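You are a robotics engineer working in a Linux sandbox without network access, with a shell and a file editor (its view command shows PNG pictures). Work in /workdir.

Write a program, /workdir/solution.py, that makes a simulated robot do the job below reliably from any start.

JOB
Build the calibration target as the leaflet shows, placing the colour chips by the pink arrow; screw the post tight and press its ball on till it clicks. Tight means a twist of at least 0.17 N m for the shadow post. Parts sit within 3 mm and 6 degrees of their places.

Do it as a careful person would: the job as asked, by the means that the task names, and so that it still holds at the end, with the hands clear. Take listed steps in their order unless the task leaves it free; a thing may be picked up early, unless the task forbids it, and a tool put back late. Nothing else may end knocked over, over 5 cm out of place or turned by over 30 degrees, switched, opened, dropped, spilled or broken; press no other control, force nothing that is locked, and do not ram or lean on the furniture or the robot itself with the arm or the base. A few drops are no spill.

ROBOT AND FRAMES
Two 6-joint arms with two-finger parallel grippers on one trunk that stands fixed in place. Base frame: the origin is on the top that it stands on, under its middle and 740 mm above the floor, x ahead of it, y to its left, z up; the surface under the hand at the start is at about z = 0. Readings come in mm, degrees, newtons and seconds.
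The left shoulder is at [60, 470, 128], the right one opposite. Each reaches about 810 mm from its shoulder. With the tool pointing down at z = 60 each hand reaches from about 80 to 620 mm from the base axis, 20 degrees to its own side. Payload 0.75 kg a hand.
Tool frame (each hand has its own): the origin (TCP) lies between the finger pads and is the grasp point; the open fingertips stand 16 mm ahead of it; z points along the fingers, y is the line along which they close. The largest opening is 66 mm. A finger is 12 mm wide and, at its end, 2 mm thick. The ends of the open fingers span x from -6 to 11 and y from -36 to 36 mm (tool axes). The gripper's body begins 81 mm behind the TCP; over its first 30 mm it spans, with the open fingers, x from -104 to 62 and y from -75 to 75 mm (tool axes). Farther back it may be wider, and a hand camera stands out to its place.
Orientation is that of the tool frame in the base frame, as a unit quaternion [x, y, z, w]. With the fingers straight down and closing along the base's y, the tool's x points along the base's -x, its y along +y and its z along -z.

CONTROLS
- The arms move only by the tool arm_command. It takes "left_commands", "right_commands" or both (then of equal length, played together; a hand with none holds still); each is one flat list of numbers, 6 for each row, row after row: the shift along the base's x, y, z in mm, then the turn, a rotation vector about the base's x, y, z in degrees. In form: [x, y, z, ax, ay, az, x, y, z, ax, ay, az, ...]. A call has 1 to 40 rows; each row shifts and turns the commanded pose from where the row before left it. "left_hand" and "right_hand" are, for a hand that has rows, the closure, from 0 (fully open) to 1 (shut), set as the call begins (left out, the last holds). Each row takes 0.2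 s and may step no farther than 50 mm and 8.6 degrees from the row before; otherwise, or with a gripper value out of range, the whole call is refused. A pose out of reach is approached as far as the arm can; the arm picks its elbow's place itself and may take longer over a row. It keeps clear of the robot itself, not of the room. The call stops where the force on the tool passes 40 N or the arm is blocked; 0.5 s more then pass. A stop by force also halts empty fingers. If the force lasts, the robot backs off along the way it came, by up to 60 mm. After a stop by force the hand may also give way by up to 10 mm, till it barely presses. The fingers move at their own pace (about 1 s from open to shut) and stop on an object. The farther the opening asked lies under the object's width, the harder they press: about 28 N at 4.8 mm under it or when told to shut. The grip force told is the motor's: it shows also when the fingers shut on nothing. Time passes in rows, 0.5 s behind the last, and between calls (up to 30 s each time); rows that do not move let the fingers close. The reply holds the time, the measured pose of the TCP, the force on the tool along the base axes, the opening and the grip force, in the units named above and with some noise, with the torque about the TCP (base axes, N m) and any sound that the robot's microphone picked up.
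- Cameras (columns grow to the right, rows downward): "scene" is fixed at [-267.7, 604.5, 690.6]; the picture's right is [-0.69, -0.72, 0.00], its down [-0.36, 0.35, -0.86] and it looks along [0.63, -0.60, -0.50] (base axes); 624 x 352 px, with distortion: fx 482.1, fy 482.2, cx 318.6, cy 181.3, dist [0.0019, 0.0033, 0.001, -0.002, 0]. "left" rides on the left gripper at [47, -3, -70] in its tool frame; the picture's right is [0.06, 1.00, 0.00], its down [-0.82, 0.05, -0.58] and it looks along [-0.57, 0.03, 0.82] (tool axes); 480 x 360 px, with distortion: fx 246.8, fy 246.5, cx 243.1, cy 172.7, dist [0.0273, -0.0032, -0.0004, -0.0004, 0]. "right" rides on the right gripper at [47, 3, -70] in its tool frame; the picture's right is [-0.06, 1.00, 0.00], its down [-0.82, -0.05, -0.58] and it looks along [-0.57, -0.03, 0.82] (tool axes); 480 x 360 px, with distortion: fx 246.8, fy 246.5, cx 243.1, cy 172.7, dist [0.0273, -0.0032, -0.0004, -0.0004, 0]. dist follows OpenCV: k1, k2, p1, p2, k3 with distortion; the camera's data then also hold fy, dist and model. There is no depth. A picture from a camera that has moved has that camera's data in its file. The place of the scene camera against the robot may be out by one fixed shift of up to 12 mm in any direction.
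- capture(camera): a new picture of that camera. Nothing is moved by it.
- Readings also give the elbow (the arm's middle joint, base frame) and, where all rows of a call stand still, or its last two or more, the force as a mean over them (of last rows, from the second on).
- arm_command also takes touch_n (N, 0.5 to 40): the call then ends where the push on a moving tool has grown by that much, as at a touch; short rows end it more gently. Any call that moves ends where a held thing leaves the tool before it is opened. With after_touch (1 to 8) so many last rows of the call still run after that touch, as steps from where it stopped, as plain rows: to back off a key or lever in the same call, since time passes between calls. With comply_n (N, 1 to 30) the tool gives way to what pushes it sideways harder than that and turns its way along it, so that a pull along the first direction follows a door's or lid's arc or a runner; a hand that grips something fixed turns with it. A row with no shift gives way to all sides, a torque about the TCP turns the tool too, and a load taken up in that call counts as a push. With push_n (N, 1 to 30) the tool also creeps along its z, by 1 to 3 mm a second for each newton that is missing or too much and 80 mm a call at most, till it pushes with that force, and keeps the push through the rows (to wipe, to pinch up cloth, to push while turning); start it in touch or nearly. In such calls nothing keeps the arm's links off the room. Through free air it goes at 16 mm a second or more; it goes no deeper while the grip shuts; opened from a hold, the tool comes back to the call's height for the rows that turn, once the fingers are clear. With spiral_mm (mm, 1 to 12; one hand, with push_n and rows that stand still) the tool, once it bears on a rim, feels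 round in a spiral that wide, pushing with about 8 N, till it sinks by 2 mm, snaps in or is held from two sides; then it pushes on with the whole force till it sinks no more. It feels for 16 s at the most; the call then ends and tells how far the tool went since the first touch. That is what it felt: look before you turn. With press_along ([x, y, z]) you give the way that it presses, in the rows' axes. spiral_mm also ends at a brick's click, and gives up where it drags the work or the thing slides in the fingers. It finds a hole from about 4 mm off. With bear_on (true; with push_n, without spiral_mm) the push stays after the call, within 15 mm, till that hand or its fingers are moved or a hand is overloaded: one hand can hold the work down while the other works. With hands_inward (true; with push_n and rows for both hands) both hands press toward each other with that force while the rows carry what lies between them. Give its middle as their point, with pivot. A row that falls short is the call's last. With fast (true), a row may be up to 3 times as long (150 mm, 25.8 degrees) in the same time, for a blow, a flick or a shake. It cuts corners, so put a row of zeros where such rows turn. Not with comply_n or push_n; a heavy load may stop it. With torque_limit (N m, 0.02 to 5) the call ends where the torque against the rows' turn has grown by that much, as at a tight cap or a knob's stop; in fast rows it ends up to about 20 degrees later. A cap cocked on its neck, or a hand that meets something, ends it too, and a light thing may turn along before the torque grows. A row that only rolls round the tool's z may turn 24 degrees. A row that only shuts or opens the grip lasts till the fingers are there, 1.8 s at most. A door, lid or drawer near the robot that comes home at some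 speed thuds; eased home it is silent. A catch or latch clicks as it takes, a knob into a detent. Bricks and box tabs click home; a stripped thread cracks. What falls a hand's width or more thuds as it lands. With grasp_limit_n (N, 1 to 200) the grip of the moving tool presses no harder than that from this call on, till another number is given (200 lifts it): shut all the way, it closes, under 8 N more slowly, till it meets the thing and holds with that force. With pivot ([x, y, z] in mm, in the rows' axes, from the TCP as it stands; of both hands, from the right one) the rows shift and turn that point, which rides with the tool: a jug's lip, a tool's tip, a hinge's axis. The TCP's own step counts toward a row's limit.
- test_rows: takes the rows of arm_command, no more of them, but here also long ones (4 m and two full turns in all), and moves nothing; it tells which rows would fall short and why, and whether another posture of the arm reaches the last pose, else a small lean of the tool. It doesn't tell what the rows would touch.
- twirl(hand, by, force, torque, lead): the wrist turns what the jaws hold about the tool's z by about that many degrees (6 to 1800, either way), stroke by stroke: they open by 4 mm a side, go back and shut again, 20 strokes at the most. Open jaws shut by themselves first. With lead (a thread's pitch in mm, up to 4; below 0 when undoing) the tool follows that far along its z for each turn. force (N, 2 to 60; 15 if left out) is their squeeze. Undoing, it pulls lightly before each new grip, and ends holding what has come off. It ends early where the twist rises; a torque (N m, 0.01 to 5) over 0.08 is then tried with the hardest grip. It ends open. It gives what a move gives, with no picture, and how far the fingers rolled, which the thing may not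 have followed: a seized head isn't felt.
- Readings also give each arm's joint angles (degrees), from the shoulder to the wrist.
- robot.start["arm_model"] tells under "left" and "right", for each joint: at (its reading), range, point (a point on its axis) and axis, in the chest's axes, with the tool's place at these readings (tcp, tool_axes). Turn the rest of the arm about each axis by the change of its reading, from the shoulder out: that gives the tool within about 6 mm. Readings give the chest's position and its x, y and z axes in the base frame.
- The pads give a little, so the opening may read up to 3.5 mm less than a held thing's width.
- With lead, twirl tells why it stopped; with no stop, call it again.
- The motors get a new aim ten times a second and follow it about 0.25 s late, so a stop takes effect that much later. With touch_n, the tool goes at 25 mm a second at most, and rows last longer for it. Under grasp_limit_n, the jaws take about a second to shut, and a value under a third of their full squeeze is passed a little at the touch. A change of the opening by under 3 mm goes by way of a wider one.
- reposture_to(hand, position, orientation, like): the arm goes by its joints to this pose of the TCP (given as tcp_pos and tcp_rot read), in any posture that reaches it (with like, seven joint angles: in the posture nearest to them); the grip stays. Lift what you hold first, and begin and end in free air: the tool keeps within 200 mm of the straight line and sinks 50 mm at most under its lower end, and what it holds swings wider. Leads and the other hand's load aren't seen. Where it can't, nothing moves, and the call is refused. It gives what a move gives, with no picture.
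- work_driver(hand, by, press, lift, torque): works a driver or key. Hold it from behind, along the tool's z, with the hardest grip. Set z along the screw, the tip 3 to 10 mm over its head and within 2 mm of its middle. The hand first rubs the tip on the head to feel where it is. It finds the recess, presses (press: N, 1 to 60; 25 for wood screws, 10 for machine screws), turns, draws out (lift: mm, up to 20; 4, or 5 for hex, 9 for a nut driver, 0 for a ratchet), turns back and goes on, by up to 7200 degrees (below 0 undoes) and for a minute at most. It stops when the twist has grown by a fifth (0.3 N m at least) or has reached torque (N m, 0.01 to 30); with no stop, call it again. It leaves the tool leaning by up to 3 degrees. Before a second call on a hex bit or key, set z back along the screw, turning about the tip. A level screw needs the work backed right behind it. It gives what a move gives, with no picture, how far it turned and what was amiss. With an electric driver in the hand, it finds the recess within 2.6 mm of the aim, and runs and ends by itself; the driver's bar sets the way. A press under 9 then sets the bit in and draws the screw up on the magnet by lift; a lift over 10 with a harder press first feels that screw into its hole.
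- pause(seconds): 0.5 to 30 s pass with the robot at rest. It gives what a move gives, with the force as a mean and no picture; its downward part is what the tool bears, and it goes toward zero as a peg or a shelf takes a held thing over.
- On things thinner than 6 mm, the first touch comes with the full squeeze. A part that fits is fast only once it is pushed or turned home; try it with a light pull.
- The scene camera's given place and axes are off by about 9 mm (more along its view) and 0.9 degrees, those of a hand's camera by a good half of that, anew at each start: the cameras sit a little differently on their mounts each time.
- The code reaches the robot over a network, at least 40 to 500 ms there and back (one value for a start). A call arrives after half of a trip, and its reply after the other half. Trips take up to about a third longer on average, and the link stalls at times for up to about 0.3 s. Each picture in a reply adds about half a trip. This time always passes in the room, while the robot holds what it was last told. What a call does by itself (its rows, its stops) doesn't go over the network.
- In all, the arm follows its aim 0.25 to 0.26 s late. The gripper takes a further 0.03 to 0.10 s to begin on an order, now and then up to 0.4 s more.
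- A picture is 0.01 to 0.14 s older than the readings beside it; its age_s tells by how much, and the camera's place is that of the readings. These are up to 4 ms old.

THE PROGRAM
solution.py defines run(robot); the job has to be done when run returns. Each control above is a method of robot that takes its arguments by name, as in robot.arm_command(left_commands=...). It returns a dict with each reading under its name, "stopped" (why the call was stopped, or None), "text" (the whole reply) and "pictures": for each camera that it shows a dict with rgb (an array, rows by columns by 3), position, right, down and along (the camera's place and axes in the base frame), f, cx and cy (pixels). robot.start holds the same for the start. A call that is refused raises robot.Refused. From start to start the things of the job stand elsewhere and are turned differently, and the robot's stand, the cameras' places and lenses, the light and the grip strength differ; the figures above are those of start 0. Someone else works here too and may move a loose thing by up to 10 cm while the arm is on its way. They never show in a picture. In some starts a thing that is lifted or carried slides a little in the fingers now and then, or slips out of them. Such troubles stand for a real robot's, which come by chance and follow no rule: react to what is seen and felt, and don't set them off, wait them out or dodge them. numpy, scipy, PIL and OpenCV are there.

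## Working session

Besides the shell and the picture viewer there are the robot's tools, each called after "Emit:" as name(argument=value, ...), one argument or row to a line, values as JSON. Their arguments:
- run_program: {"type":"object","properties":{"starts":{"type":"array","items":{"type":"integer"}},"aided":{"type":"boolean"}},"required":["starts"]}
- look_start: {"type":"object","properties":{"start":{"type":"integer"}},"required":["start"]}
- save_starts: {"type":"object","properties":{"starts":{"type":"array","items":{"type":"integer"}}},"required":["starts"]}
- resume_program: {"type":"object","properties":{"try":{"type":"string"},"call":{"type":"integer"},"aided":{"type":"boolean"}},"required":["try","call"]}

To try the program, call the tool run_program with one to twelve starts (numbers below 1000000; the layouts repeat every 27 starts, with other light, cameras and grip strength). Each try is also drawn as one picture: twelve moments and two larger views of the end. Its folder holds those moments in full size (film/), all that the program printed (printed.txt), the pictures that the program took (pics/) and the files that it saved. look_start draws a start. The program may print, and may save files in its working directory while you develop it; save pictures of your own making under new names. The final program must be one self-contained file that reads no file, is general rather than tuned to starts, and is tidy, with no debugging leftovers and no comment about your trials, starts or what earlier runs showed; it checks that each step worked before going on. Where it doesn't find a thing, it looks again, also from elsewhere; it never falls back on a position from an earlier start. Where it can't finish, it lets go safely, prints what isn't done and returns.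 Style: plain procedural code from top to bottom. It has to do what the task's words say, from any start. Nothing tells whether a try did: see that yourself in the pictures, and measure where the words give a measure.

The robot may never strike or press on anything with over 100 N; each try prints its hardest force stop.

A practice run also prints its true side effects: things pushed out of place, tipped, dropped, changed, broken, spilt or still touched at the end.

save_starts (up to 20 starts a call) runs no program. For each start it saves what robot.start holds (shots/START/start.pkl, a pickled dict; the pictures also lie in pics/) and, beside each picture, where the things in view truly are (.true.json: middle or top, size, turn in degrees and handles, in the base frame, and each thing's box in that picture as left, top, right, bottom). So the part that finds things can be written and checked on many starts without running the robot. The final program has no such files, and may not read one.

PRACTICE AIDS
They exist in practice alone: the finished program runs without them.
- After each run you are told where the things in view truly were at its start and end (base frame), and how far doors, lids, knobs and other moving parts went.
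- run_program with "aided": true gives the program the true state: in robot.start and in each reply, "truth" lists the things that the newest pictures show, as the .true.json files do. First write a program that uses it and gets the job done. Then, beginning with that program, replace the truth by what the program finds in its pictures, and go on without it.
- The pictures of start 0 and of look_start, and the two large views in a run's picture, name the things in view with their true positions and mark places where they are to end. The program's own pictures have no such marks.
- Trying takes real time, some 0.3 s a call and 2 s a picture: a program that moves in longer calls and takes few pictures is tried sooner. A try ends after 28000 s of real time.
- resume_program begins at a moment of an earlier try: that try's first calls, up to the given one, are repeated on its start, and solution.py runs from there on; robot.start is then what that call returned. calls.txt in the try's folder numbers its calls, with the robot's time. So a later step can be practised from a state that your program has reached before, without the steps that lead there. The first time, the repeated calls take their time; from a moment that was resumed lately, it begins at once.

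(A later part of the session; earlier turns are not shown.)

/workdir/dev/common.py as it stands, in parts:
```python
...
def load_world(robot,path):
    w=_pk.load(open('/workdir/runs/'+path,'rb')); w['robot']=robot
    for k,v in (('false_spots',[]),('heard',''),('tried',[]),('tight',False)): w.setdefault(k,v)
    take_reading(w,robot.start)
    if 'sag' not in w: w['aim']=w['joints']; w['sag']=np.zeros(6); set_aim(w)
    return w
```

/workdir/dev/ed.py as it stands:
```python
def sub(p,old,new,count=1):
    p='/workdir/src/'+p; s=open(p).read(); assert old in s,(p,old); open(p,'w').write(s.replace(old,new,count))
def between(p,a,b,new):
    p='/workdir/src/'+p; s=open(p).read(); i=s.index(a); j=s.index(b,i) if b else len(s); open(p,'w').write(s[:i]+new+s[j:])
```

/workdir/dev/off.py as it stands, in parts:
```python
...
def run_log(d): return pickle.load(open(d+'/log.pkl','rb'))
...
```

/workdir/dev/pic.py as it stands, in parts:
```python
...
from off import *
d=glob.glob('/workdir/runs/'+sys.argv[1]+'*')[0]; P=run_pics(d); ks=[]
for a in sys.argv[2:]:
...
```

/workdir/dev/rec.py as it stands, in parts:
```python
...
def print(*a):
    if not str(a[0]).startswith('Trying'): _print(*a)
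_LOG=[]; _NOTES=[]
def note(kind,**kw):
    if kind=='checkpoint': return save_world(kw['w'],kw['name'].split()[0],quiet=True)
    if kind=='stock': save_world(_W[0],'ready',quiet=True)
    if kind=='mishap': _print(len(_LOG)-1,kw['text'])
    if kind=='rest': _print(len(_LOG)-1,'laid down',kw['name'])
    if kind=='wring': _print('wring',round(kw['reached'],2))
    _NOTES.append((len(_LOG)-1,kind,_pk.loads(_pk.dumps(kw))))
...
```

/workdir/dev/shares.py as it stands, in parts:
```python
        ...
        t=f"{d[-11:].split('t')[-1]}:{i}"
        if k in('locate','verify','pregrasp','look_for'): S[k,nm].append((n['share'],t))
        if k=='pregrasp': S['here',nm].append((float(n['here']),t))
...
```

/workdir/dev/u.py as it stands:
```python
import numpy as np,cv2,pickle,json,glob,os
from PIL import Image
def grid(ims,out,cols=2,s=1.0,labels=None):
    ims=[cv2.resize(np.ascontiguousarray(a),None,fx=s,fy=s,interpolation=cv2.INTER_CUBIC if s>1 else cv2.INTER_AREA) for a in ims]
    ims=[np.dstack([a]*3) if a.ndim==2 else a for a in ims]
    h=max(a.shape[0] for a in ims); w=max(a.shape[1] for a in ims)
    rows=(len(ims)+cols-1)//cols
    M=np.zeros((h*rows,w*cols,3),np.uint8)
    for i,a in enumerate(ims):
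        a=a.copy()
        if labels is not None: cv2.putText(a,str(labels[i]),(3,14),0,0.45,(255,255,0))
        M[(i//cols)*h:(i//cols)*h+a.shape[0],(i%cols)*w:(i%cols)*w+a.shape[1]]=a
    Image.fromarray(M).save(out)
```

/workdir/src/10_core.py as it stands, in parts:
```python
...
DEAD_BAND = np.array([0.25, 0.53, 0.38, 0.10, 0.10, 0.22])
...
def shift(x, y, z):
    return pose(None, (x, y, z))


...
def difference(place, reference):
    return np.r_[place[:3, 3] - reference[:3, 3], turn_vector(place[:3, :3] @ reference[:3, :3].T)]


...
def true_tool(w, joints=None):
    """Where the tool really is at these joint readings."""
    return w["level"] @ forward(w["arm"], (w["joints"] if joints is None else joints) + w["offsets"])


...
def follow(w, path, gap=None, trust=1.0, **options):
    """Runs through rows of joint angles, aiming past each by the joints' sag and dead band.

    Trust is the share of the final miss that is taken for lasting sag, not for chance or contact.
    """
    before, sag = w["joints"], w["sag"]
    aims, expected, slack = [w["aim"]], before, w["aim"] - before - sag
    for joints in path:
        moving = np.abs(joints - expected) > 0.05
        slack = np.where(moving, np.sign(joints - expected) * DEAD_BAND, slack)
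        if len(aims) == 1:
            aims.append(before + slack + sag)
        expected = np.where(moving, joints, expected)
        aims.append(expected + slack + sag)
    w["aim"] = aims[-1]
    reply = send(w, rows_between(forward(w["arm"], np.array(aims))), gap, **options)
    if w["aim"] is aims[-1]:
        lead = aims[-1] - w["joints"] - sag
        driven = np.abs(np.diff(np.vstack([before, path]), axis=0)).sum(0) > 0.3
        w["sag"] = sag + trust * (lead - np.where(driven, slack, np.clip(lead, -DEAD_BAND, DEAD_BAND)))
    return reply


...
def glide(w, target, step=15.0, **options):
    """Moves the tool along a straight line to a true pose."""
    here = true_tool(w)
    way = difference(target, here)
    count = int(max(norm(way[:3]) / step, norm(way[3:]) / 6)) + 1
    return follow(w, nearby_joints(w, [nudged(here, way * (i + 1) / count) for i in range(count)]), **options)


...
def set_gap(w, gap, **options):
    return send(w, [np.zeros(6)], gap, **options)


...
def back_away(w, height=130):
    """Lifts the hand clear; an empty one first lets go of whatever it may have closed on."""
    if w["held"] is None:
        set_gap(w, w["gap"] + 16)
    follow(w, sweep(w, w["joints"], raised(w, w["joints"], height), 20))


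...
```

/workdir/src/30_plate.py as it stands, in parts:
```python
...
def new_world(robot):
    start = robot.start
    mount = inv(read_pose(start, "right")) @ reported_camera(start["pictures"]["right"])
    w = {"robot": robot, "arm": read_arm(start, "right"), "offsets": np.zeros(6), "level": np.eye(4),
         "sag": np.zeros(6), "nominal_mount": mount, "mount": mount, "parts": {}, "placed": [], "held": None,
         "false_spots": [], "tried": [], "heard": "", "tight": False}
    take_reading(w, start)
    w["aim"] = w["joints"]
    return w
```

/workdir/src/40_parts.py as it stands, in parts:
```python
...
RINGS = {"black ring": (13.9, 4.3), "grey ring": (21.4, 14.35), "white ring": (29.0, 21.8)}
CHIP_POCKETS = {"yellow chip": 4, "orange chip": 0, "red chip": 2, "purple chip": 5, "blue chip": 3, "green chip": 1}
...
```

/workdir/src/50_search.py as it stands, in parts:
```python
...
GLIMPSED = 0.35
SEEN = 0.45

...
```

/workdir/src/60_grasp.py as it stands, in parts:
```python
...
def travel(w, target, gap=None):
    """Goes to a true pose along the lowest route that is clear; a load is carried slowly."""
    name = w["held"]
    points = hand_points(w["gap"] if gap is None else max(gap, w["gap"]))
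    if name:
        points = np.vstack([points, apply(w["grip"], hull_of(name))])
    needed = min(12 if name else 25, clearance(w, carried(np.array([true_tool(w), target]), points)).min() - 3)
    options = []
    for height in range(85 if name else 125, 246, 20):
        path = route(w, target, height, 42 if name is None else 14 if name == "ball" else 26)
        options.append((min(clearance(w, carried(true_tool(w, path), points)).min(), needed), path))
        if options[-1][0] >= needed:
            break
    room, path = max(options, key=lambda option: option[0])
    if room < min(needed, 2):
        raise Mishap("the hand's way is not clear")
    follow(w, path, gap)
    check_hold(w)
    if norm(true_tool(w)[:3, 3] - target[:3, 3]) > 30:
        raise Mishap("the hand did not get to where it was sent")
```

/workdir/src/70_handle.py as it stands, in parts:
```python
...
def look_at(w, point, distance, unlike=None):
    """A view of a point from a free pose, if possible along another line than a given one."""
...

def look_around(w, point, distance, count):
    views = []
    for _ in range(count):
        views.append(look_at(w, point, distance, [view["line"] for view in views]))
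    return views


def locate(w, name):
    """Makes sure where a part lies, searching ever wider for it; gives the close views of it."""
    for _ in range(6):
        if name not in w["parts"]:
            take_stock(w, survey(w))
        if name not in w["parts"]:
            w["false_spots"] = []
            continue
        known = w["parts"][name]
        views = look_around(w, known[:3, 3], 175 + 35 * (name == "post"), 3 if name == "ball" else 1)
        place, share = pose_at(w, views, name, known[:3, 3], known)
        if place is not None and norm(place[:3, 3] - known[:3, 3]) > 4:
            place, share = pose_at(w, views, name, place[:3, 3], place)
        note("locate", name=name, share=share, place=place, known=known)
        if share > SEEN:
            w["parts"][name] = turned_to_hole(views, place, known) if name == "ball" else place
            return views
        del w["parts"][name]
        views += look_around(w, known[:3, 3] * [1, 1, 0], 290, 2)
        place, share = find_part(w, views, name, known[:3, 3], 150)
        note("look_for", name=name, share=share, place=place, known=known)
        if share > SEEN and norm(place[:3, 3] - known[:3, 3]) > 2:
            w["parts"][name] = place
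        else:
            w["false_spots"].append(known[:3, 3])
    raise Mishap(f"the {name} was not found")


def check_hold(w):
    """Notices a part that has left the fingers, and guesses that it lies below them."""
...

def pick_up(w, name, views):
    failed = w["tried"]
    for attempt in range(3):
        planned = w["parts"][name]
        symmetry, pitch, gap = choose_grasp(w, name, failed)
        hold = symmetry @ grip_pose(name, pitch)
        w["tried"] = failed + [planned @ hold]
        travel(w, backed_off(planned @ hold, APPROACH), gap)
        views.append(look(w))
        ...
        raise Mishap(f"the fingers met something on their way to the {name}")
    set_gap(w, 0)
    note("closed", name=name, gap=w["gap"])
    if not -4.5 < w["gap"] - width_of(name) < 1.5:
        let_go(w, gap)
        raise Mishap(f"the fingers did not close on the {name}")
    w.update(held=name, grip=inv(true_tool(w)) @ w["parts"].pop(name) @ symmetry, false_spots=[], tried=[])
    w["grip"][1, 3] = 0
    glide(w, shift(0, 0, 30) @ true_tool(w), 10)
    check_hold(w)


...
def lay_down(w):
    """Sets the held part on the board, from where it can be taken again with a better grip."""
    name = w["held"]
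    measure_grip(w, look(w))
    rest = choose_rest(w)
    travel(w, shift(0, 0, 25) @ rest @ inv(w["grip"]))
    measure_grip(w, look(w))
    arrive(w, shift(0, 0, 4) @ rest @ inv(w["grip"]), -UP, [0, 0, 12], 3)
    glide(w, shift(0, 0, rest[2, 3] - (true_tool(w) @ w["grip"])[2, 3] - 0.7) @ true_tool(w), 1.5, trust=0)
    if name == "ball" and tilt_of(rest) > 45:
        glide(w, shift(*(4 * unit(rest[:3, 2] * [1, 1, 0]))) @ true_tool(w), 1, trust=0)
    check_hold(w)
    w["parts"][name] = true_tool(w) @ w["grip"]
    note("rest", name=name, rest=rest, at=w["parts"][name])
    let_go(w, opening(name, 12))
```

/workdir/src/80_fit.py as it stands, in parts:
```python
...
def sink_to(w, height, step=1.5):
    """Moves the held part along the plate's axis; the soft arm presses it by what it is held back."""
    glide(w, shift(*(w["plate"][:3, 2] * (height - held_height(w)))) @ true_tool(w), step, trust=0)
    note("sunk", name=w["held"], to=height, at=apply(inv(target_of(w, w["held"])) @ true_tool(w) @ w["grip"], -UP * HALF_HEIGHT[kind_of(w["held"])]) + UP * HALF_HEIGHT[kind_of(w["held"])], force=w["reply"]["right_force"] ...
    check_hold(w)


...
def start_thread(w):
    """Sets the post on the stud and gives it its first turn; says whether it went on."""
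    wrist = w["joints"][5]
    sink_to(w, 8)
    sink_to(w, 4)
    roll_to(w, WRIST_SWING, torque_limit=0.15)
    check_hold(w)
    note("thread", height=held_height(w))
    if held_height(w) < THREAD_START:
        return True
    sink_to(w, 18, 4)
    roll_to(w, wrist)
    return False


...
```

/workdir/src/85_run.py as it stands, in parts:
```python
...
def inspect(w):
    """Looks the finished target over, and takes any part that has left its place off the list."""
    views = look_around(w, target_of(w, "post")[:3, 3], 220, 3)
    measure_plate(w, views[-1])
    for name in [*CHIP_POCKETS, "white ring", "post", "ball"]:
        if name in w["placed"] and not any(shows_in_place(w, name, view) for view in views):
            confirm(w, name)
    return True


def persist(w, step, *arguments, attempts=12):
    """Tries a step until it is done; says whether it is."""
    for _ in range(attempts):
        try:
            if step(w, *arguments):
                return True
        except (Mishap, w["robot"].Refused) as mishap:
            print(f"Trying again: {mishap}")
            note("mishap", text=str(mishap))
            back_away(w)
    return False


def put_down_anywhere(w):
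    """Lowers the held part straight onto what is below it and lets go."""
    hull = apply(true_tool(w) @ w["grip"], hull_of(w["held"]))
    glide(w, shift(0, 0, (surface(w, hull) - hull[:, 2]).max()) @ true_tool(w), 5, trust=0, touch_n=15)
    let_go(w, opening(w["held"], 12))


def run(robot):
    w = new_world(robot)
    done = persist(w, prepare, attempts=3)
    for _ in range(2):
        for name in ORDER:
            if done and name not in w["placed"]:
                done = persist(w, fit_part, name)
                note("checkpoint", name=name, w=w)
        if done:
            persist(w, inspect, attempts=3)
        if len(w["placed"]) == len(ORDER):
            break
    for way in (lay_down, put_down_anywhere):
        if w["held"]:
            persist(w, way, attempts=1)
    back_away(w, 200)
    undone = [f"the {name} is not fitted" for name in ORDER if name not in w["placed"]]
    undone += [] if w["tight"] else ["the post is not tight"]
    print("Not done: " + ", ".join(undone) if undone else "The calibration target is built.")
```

View /workdir/dev/a.png

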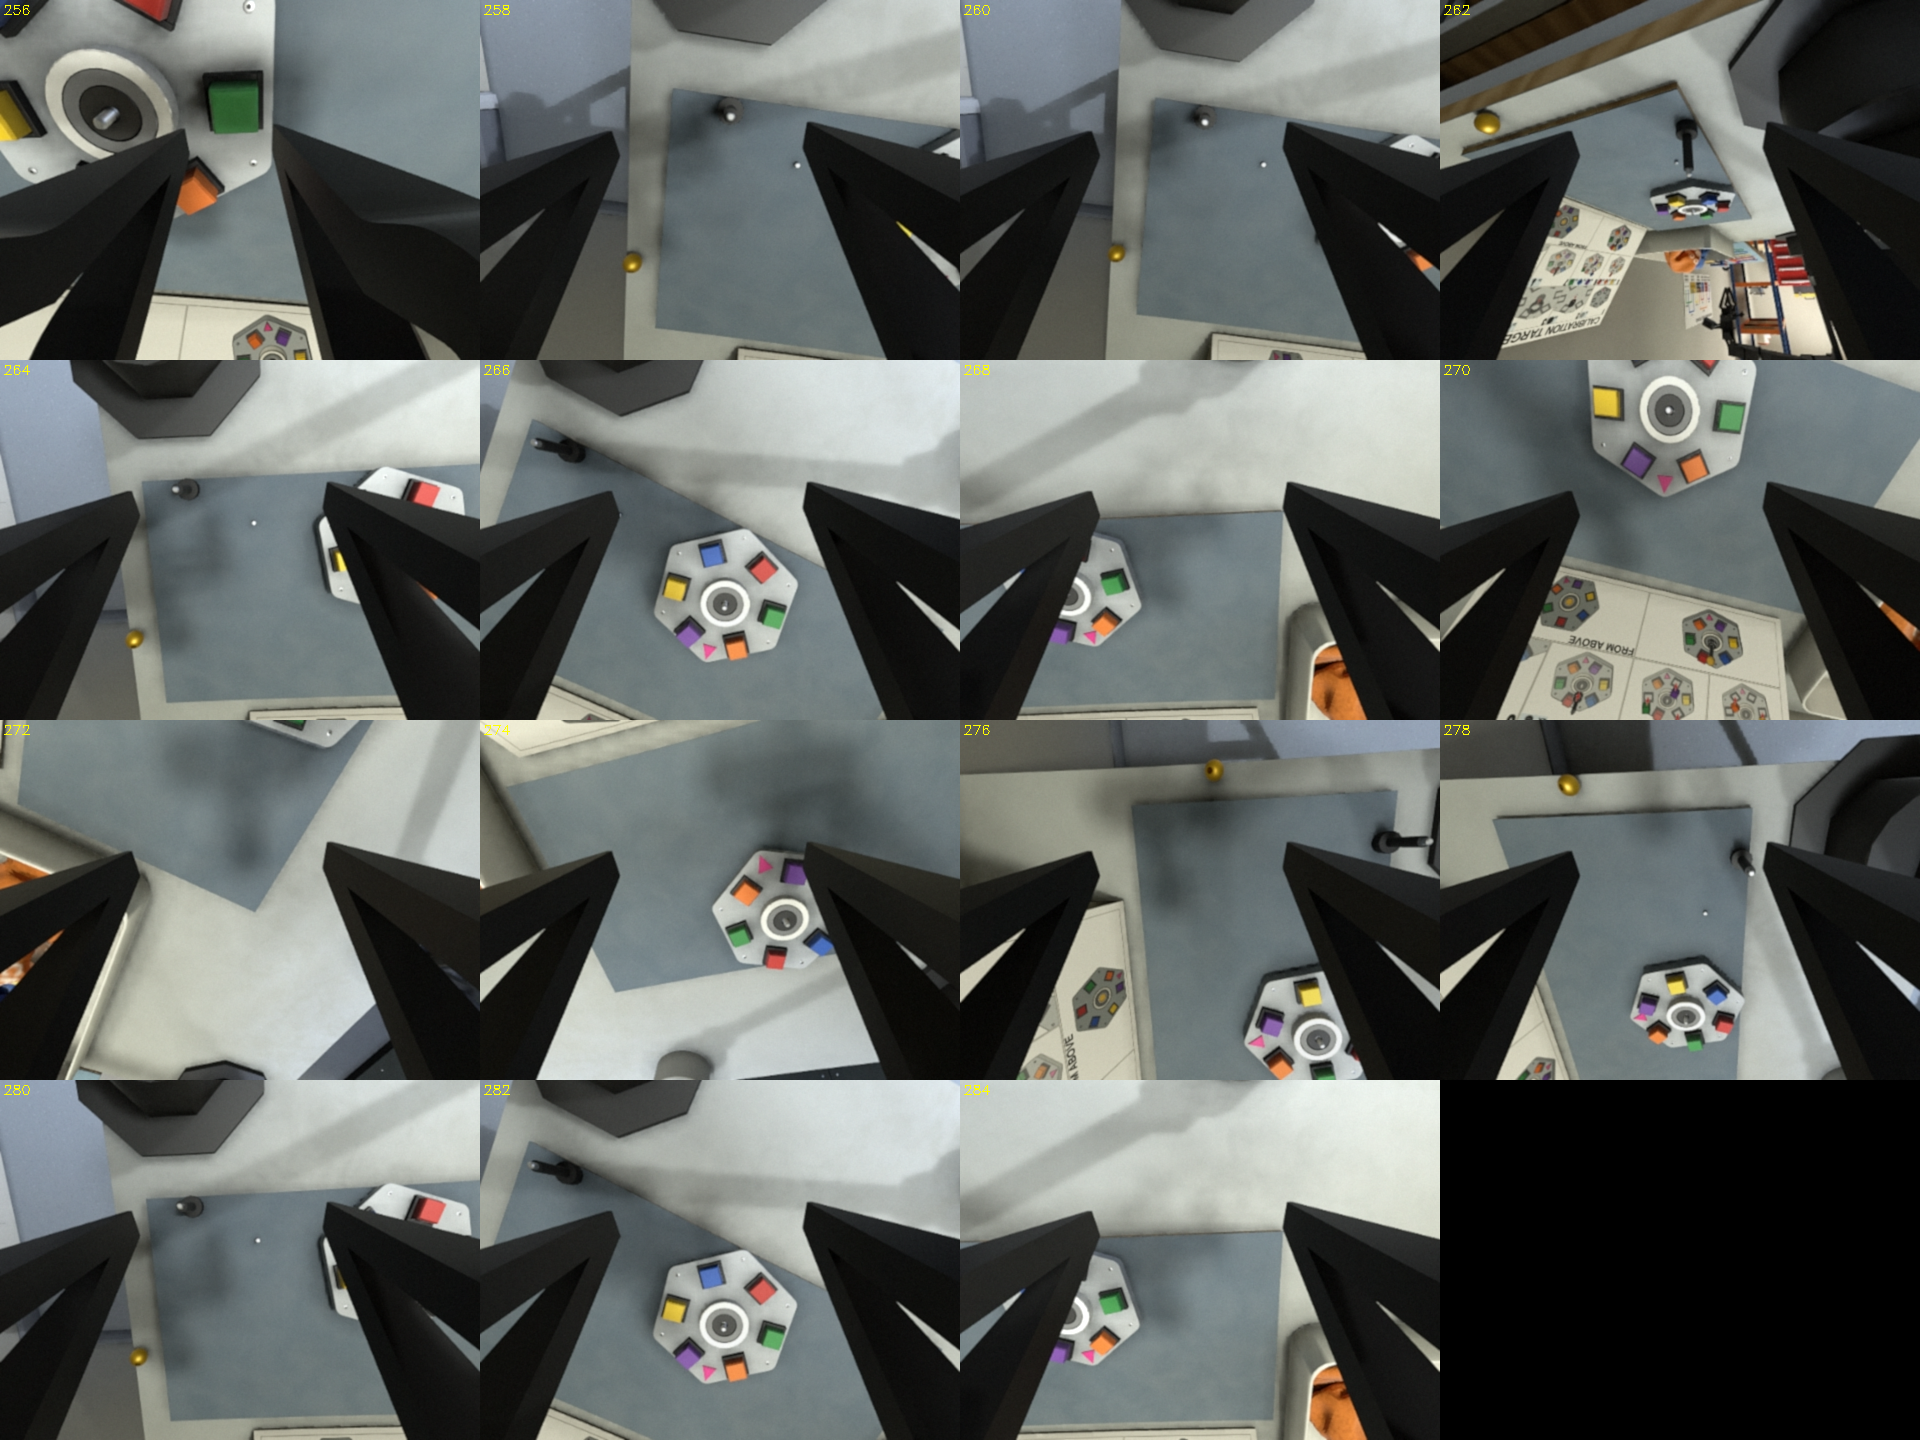

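```bash
cd /workdir/dev; cat > slides.py <<'E'
from off import *
f=lambda x: np.round(x,1)
import collections; stops=collections.Counter(); heard=collections.Counter()
for d in sum((sorted(glob.glob('/workdir/runs/'+a+'_*')) for a in sys.argv[1:]),[]):
    try: L,N=run_log(d)
    except Exception: continue
    for _,_,o in L:
        if o.get('stopped'): stops[re.sub(r'[\d.]+','#',o['stopped'])[:110]]+=1
        if o.get('heard'): heard[str(o['heard'])]+=1
    first=False
    for i,k,n in N:
        if k=='closed': first=True
        if k=='pregrasp': pitch=n['pitch']
        if k=='grip':
            g=n['slid'] if n['better']>n['share']+0.05 else n['grip']; x=difference(g,n['before'])
            if n['name']=='ball': x[3:]=0
            if norm(x[:3])>2.2 or (norm(x[3:])>4 and 'chip' not in n['name']): print(d[-11:],i,n['name'],'first' if first else 'later','pitch',pitch,f(x),round(n['share'],2),round(n['better'],2))
            first=False
print(stops); print(heard)
E
python3 slides.py 028 030 033
```

```text
028_start20 43 black ring first pitch 0.0 [-1.2  0.2  3.6 -0.   2.4 -0. ] 0.5 0.76
030_start27 163 orange chip first pitch 7.5 [-0.   0.1  2.3 -0.   1.4  0.5] 0.45 0.62
030_start27 278 green chip first pitch 15.0 [ 0.2 -0.1  3.5  0.  -2.   0.4] 0.42 0.63
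030_start29 125 orange chip first pitch 15.0 [-3.9  0.2 -2.5 -0.2  8.2  0.7] 0.15 0.53
030_start39 138 orange chip first pitch -30.0 [-3.4  0.3 -1.7  1.2  0.4 -2. ] 0.0 0.78
030_start39 567 ball first pitch 112.5 [-1.4 -0.2  1.9  0.   0.   0. ] 0.8 0.9
030_start41 191 blue chip first pitch 0.0 [0.  0.1 2.6 0.2 2.4 0.2] 0.66 0.71
030_start42 181 red chip first pitch -30.0 [-6.9 -0.3 -3.1 -0.9  0.9  1.2] 0.02 0.84
030_start49 169 orange chip first pitch 15.0 [-5.1  0.   2.6 -0.9 -0.2  0.9] 0.25 0.69
030_start49 192 red chip first pitch 15.0 [-5.8 -0.3  2.9 -1.7 -0.3  2.6] 0.12 0.55
033_start36 161 red chip later pitch -30.0 [  0.1  -0.   -2.4  -0.2 -10.9   0.4] 0.56 0.61
033_start64 146 orange chip first pitch 0.0 [-1.2 -0.1  1.9  0.  -0.6  0. ] 0.54 0.64
033_start64 164 red chip first pitch 22.5 [-1.8 -0.   1.6  0.3 -1.5  0.4] 0.63 0.7
033_start67 243 green chip first pitch 7.5 [ 1.5 -0.6 -2.  -0.1  2.9 -0.3] 0.52 0.71
033_start70 145 orange chip first pitch 7.5 [-4.2  0.1  0.6  0.7  8.4 -1.6] 0.39 0.57
033_start73 141 red chip first pitch 15.0 [-3.6 -0.5  1.9 -0.3  0.1  0.5] 0.38 0.51
033_start73 369 ball first pitch -22.5 [-1.2 -0.1  2.5  0.   0.   0. ] 0.68 0.89
033_start77 63 grey ring first pitch -15.0 [0.3 0.  1.1 1.  4.  0.2] 0.66 0.72
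Counter({'stopped in row # (right hand): the torque grew by the amount asked; the commanded pose is now the measured one': 15, 'stopped in row # (right hand): the held thing left the tool; the commanded pose is now the measured one': 1, 'stopped in row # (right hand): the force on the tool passed its limit at # N (the readings are from after the ': 1})
Counter({'snap': 23})
```

```bash
cd /workdir/dev; grep -n "left the tool" ../runs/0*/printed.txt | cut -c1-160; python3 show.py 030_start27 green | head -12;  python3 show.py 028_start20 black | head -12
```

```text
../runs/020_start25/printed.txt:17:   [stopped] 23 arm_command stopped in row 16 (right hand): the held thing left the tool; the commanded pose is now the measu
../runs/030_start35/printed.txt:4:[stop] 341 stopped in row 29 (right hand): the held thing left the tool; the commanded pose is now th
268 locate green  0.53 (array([514. , -58.2,  17.6]), 1, array([-0.2, -0.3, -0.5]))
268 verify green  {'share': 0.0, 'error': array([ 0., -0.,  0., -0., -0.,  0.])}
270 pregrasp green  0.57 0.7 (array([ 0.4,  0.6, -0.1]), 0) pitch 15.0 gap 38.0
274 descended green  {'miss': array([ 0.73,  0.57, -1.17])}
275 closed green  {'gap': 21.1}
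278 grip green  0.42 [ 1.2  0.3  0.   0.   2.8 -0.2] | 0.63 [ 0.2 -0.1  3.5  0.  -2.   0.4] at [ 0.8  0.3 14.2]
286 grip green  0.56 [ 0.1  0.  -0.1  0.1 -0.1  0. ] | 0.66 [ 0.4 -0.  -1.2  0.4  8.  -0. ] at [-0.1 -0.1 17.5]
286 line_up green  {'miss': array([-0.38,  2.37]), 'height': 8.22}
289 grip green  0.66 [ 0.   0.   0.  -0.1 -0.2  0.1] | 0.65 [-0.2  0.1  0.5 -0.1 -0.4  0.2] at [ 0.2 -0.1 16.5]
289 line_up green  {'miss': array([ 0.68, -0.1 ]), 'height': 8.46}
290 sunk green  {'to': 1.7, 'at': array([-0.67, -0.31,  1.79]), 'force': array([-0.7,  0.4,  2.5])}
291 sunk green  {'to': -1.3, 'at': array([-0.82, -0.26, -0.21]), 'force': array([ 0.2, -1.3,  9.4])}
35 locate black  0.81 (array([ 328.4, -401. ,   15.7]), 0, array([-0.2,  0.2, -1.3]))
35 verify black  {'share': 0.0, 'error': array([ 0.,  0.,  0., -0.,  0., -0.])}
37 pregrasp black  0.82 0.88 (array([ 0.5, -0.3,  0.7]), 0) pitch 0.0 gap 43.8
39 descended black  {'miss': array([ 0.03, -0.51, -1.08])}
40 closed black  {'gap': 26.6}
43 grip black  0.5 [ 0.7  0.5  0.4  0.4  1.7 -0. ] | 0.76 [-1.2  0.2  3.6 -0.   2.4 -0. ] at [ 0.8  0.5 13.6]
46 grip black  0.77 [ 0.1 -0.  -0.1 -0.   0.1  0. ] | 0.78 [-0.  -0.   0.1 -0.  -0.   0. ] at [-1.   0.2 16.7]
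46 line_up black  {'miss': array([ 0.14, -0.22]), 'height': 24.99}
47 sunk black  {'to': 20.7, 'at': array([-0.14, -0.72, 20.75]), 'force': array([0.3, 0.7, 1.8])}
48 sunk black  {'to': 9.7, 'at': array([-0.16, -0.41, 10.22]), 'force': array([ 1.4, -0.4,  2.5])}
49 sunk black  {'to': -1.3, 'at': array([-0.43, -0.95, -1.18]), 'force': array([-0.1, -0.9,  1.8])}
52 verify black  {'share': 0.75, 'error': array([ 0.23, -0.19, -0.82,  0.79, -1.56,  0.  ])}
```

```bash
cd /workdir/dev; cp -r ../src ../dev/src_033; python3 - <<'E'
from ed import *
sub('50_search.py','SEEN = 0.45','SEEN = 0.4')
# the hold is checked after every move
sub('10_core.py','''        w["sag"] = sag + trust * (lead - np.where(driven, slack, np.clip(lead, -DEAD_BAND, DEAD_BAND)))
    return reply''','''        w["sag"] = sag + trust * (lead - np.where(driven, slack, np.clip(lead, -DEAD_BAND, DEAD_BAND)))
    check_hold(w)
    return reply''')
sub('60_grasp.py','''    follow(w, path, gap)
    check_hold(w)
''','''    follow(w, path, gap)
''')
sub('70_handle.py' if 'def pick_up' in open('/workdir/src/70_handle.py').read() else '60_grasp.py','''    glide(w, shift(0, 0, 30) @ true_tool(w), 10)
    check_hold(w)
''','''    glide(w, shift(0, 0, 30) @ true_tool(w), 10)
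''')
sub('70_handle.py','''    check_hold(w)
    w["parts"][name] = true_tool(w) @ w["grip"]''','''    w["parts"][name] = true_tool(w) @ w["grip"]''')
sub('80_fit.py','''force=w["reply"]["right_force"])
    check_hold(w)
''','''force=w["reply"]["right_force"])
''')
sub('80_fit.py','''0.55)
        check_hold(w)
''','''0.55)
''')
sub('80_fit.py','''torque_limit=0.15)
    check_hold(w)
''','''torque_limit=0.15)
''')
between('70_handle.py','def look_around','def locate','''def look_around(w, point, distance, count, earlier=()):
    """Adds views of a point to some earlier ones, each along a line of its own."""
    views = list(earlier)
    for _ in range(count):
        views.append(look_at(w, point, distance, [view["line"] for view in views]))
    return views


''')
sub('70_handle.py','3 if name == "ball" else 1)','{"ball": 3, "post": 2}.get(name, 1))')
sub('70_handle.py','views += look_around(w, known[:3, 3] * [1, 1, 0], 290, 2)','views = look_around(w, known[:3, 3] * [1, 1, 0], 290, 2, views)')
sub('85_run.py','"white ring", "post", "ball"]','"white ring", "ball"]')
between('85_run.py','def persist','def put_down_anywhere','''def persist(w, step, *arguments, attempts=12):
    """Tries a step until it is done, backing away after each mishap; says whether it is done."""
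    for _ in range(attempts):
        try:
            if w["upset"]:
                w["upset"] = False
                back_away(w)
            if step(w, *arguments):
                return True
        except (Mishap, w["robot"].Refused) as mishap:
            print(f"Mishap: {mishap}")
            note("mishap", text=str(mishap))
            w["upset"] = True
    return False


''')
sub('85_run.py','    back_away(w, 200)\n','    persist(w, back_away, 200, attempts=1)\n')
sub('30_plate.py','"tight": False}','"tight": False, "upset": False}')
E
sed -i "s/startswith('Trying')/startswith('Mishap')/; s/('tight',False))/('tight',False),('upset',False))/" rec.py
grep -n "check_hold" ../src/*.py
cat > exp21.py <<'E'


# ---- injected drops
_rng=[None]; _PLAN=[]; _follow=follow
def follow(w,path,gap=None,trust=1.0,**o):
    if _rng[0] is None:
        _rng[0]=r=np.random.default_rng(int(abs(sum(w['robot'].start['right_force']))*1000+sum(w['robot'].start['right_tcp_pos'])*10+1e5))
        _PLAN.extend([str(r.choice(list(RINGS))),*map(str,r.choice(list(CHIP_POCKETS),2,replace=False)),str(r.choice(['post','post','ball']))])
    r=_rng[0]
    if w['held'] in _PLAN and len(path)>3 and 'torque_limit' not in o and r.random()<(0.5 if len(path)>6 else 0.25):
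        _PLAN.remove(w['held']); k=r.integers(2,len(path))
        _follow(w,path[:k],gap,trust,**o)
        print(len(_LOG)-1,'INJECT drop',w['held'],np.round((true_tool(w)@w['grip'])[:3,3]).tolist())
        set_gap(w,w['gap']+7); reply=set_gap(w,0); check_hold(w); return reply
    return _follow(w,path,gap,trust,**o)
E
./build.sh dev/exp21.py
```

```text
../src/10_core.py:228:    check_hold(w)
../src/70_handle.py:56:def check_hold(w):
1848 solution.py
```

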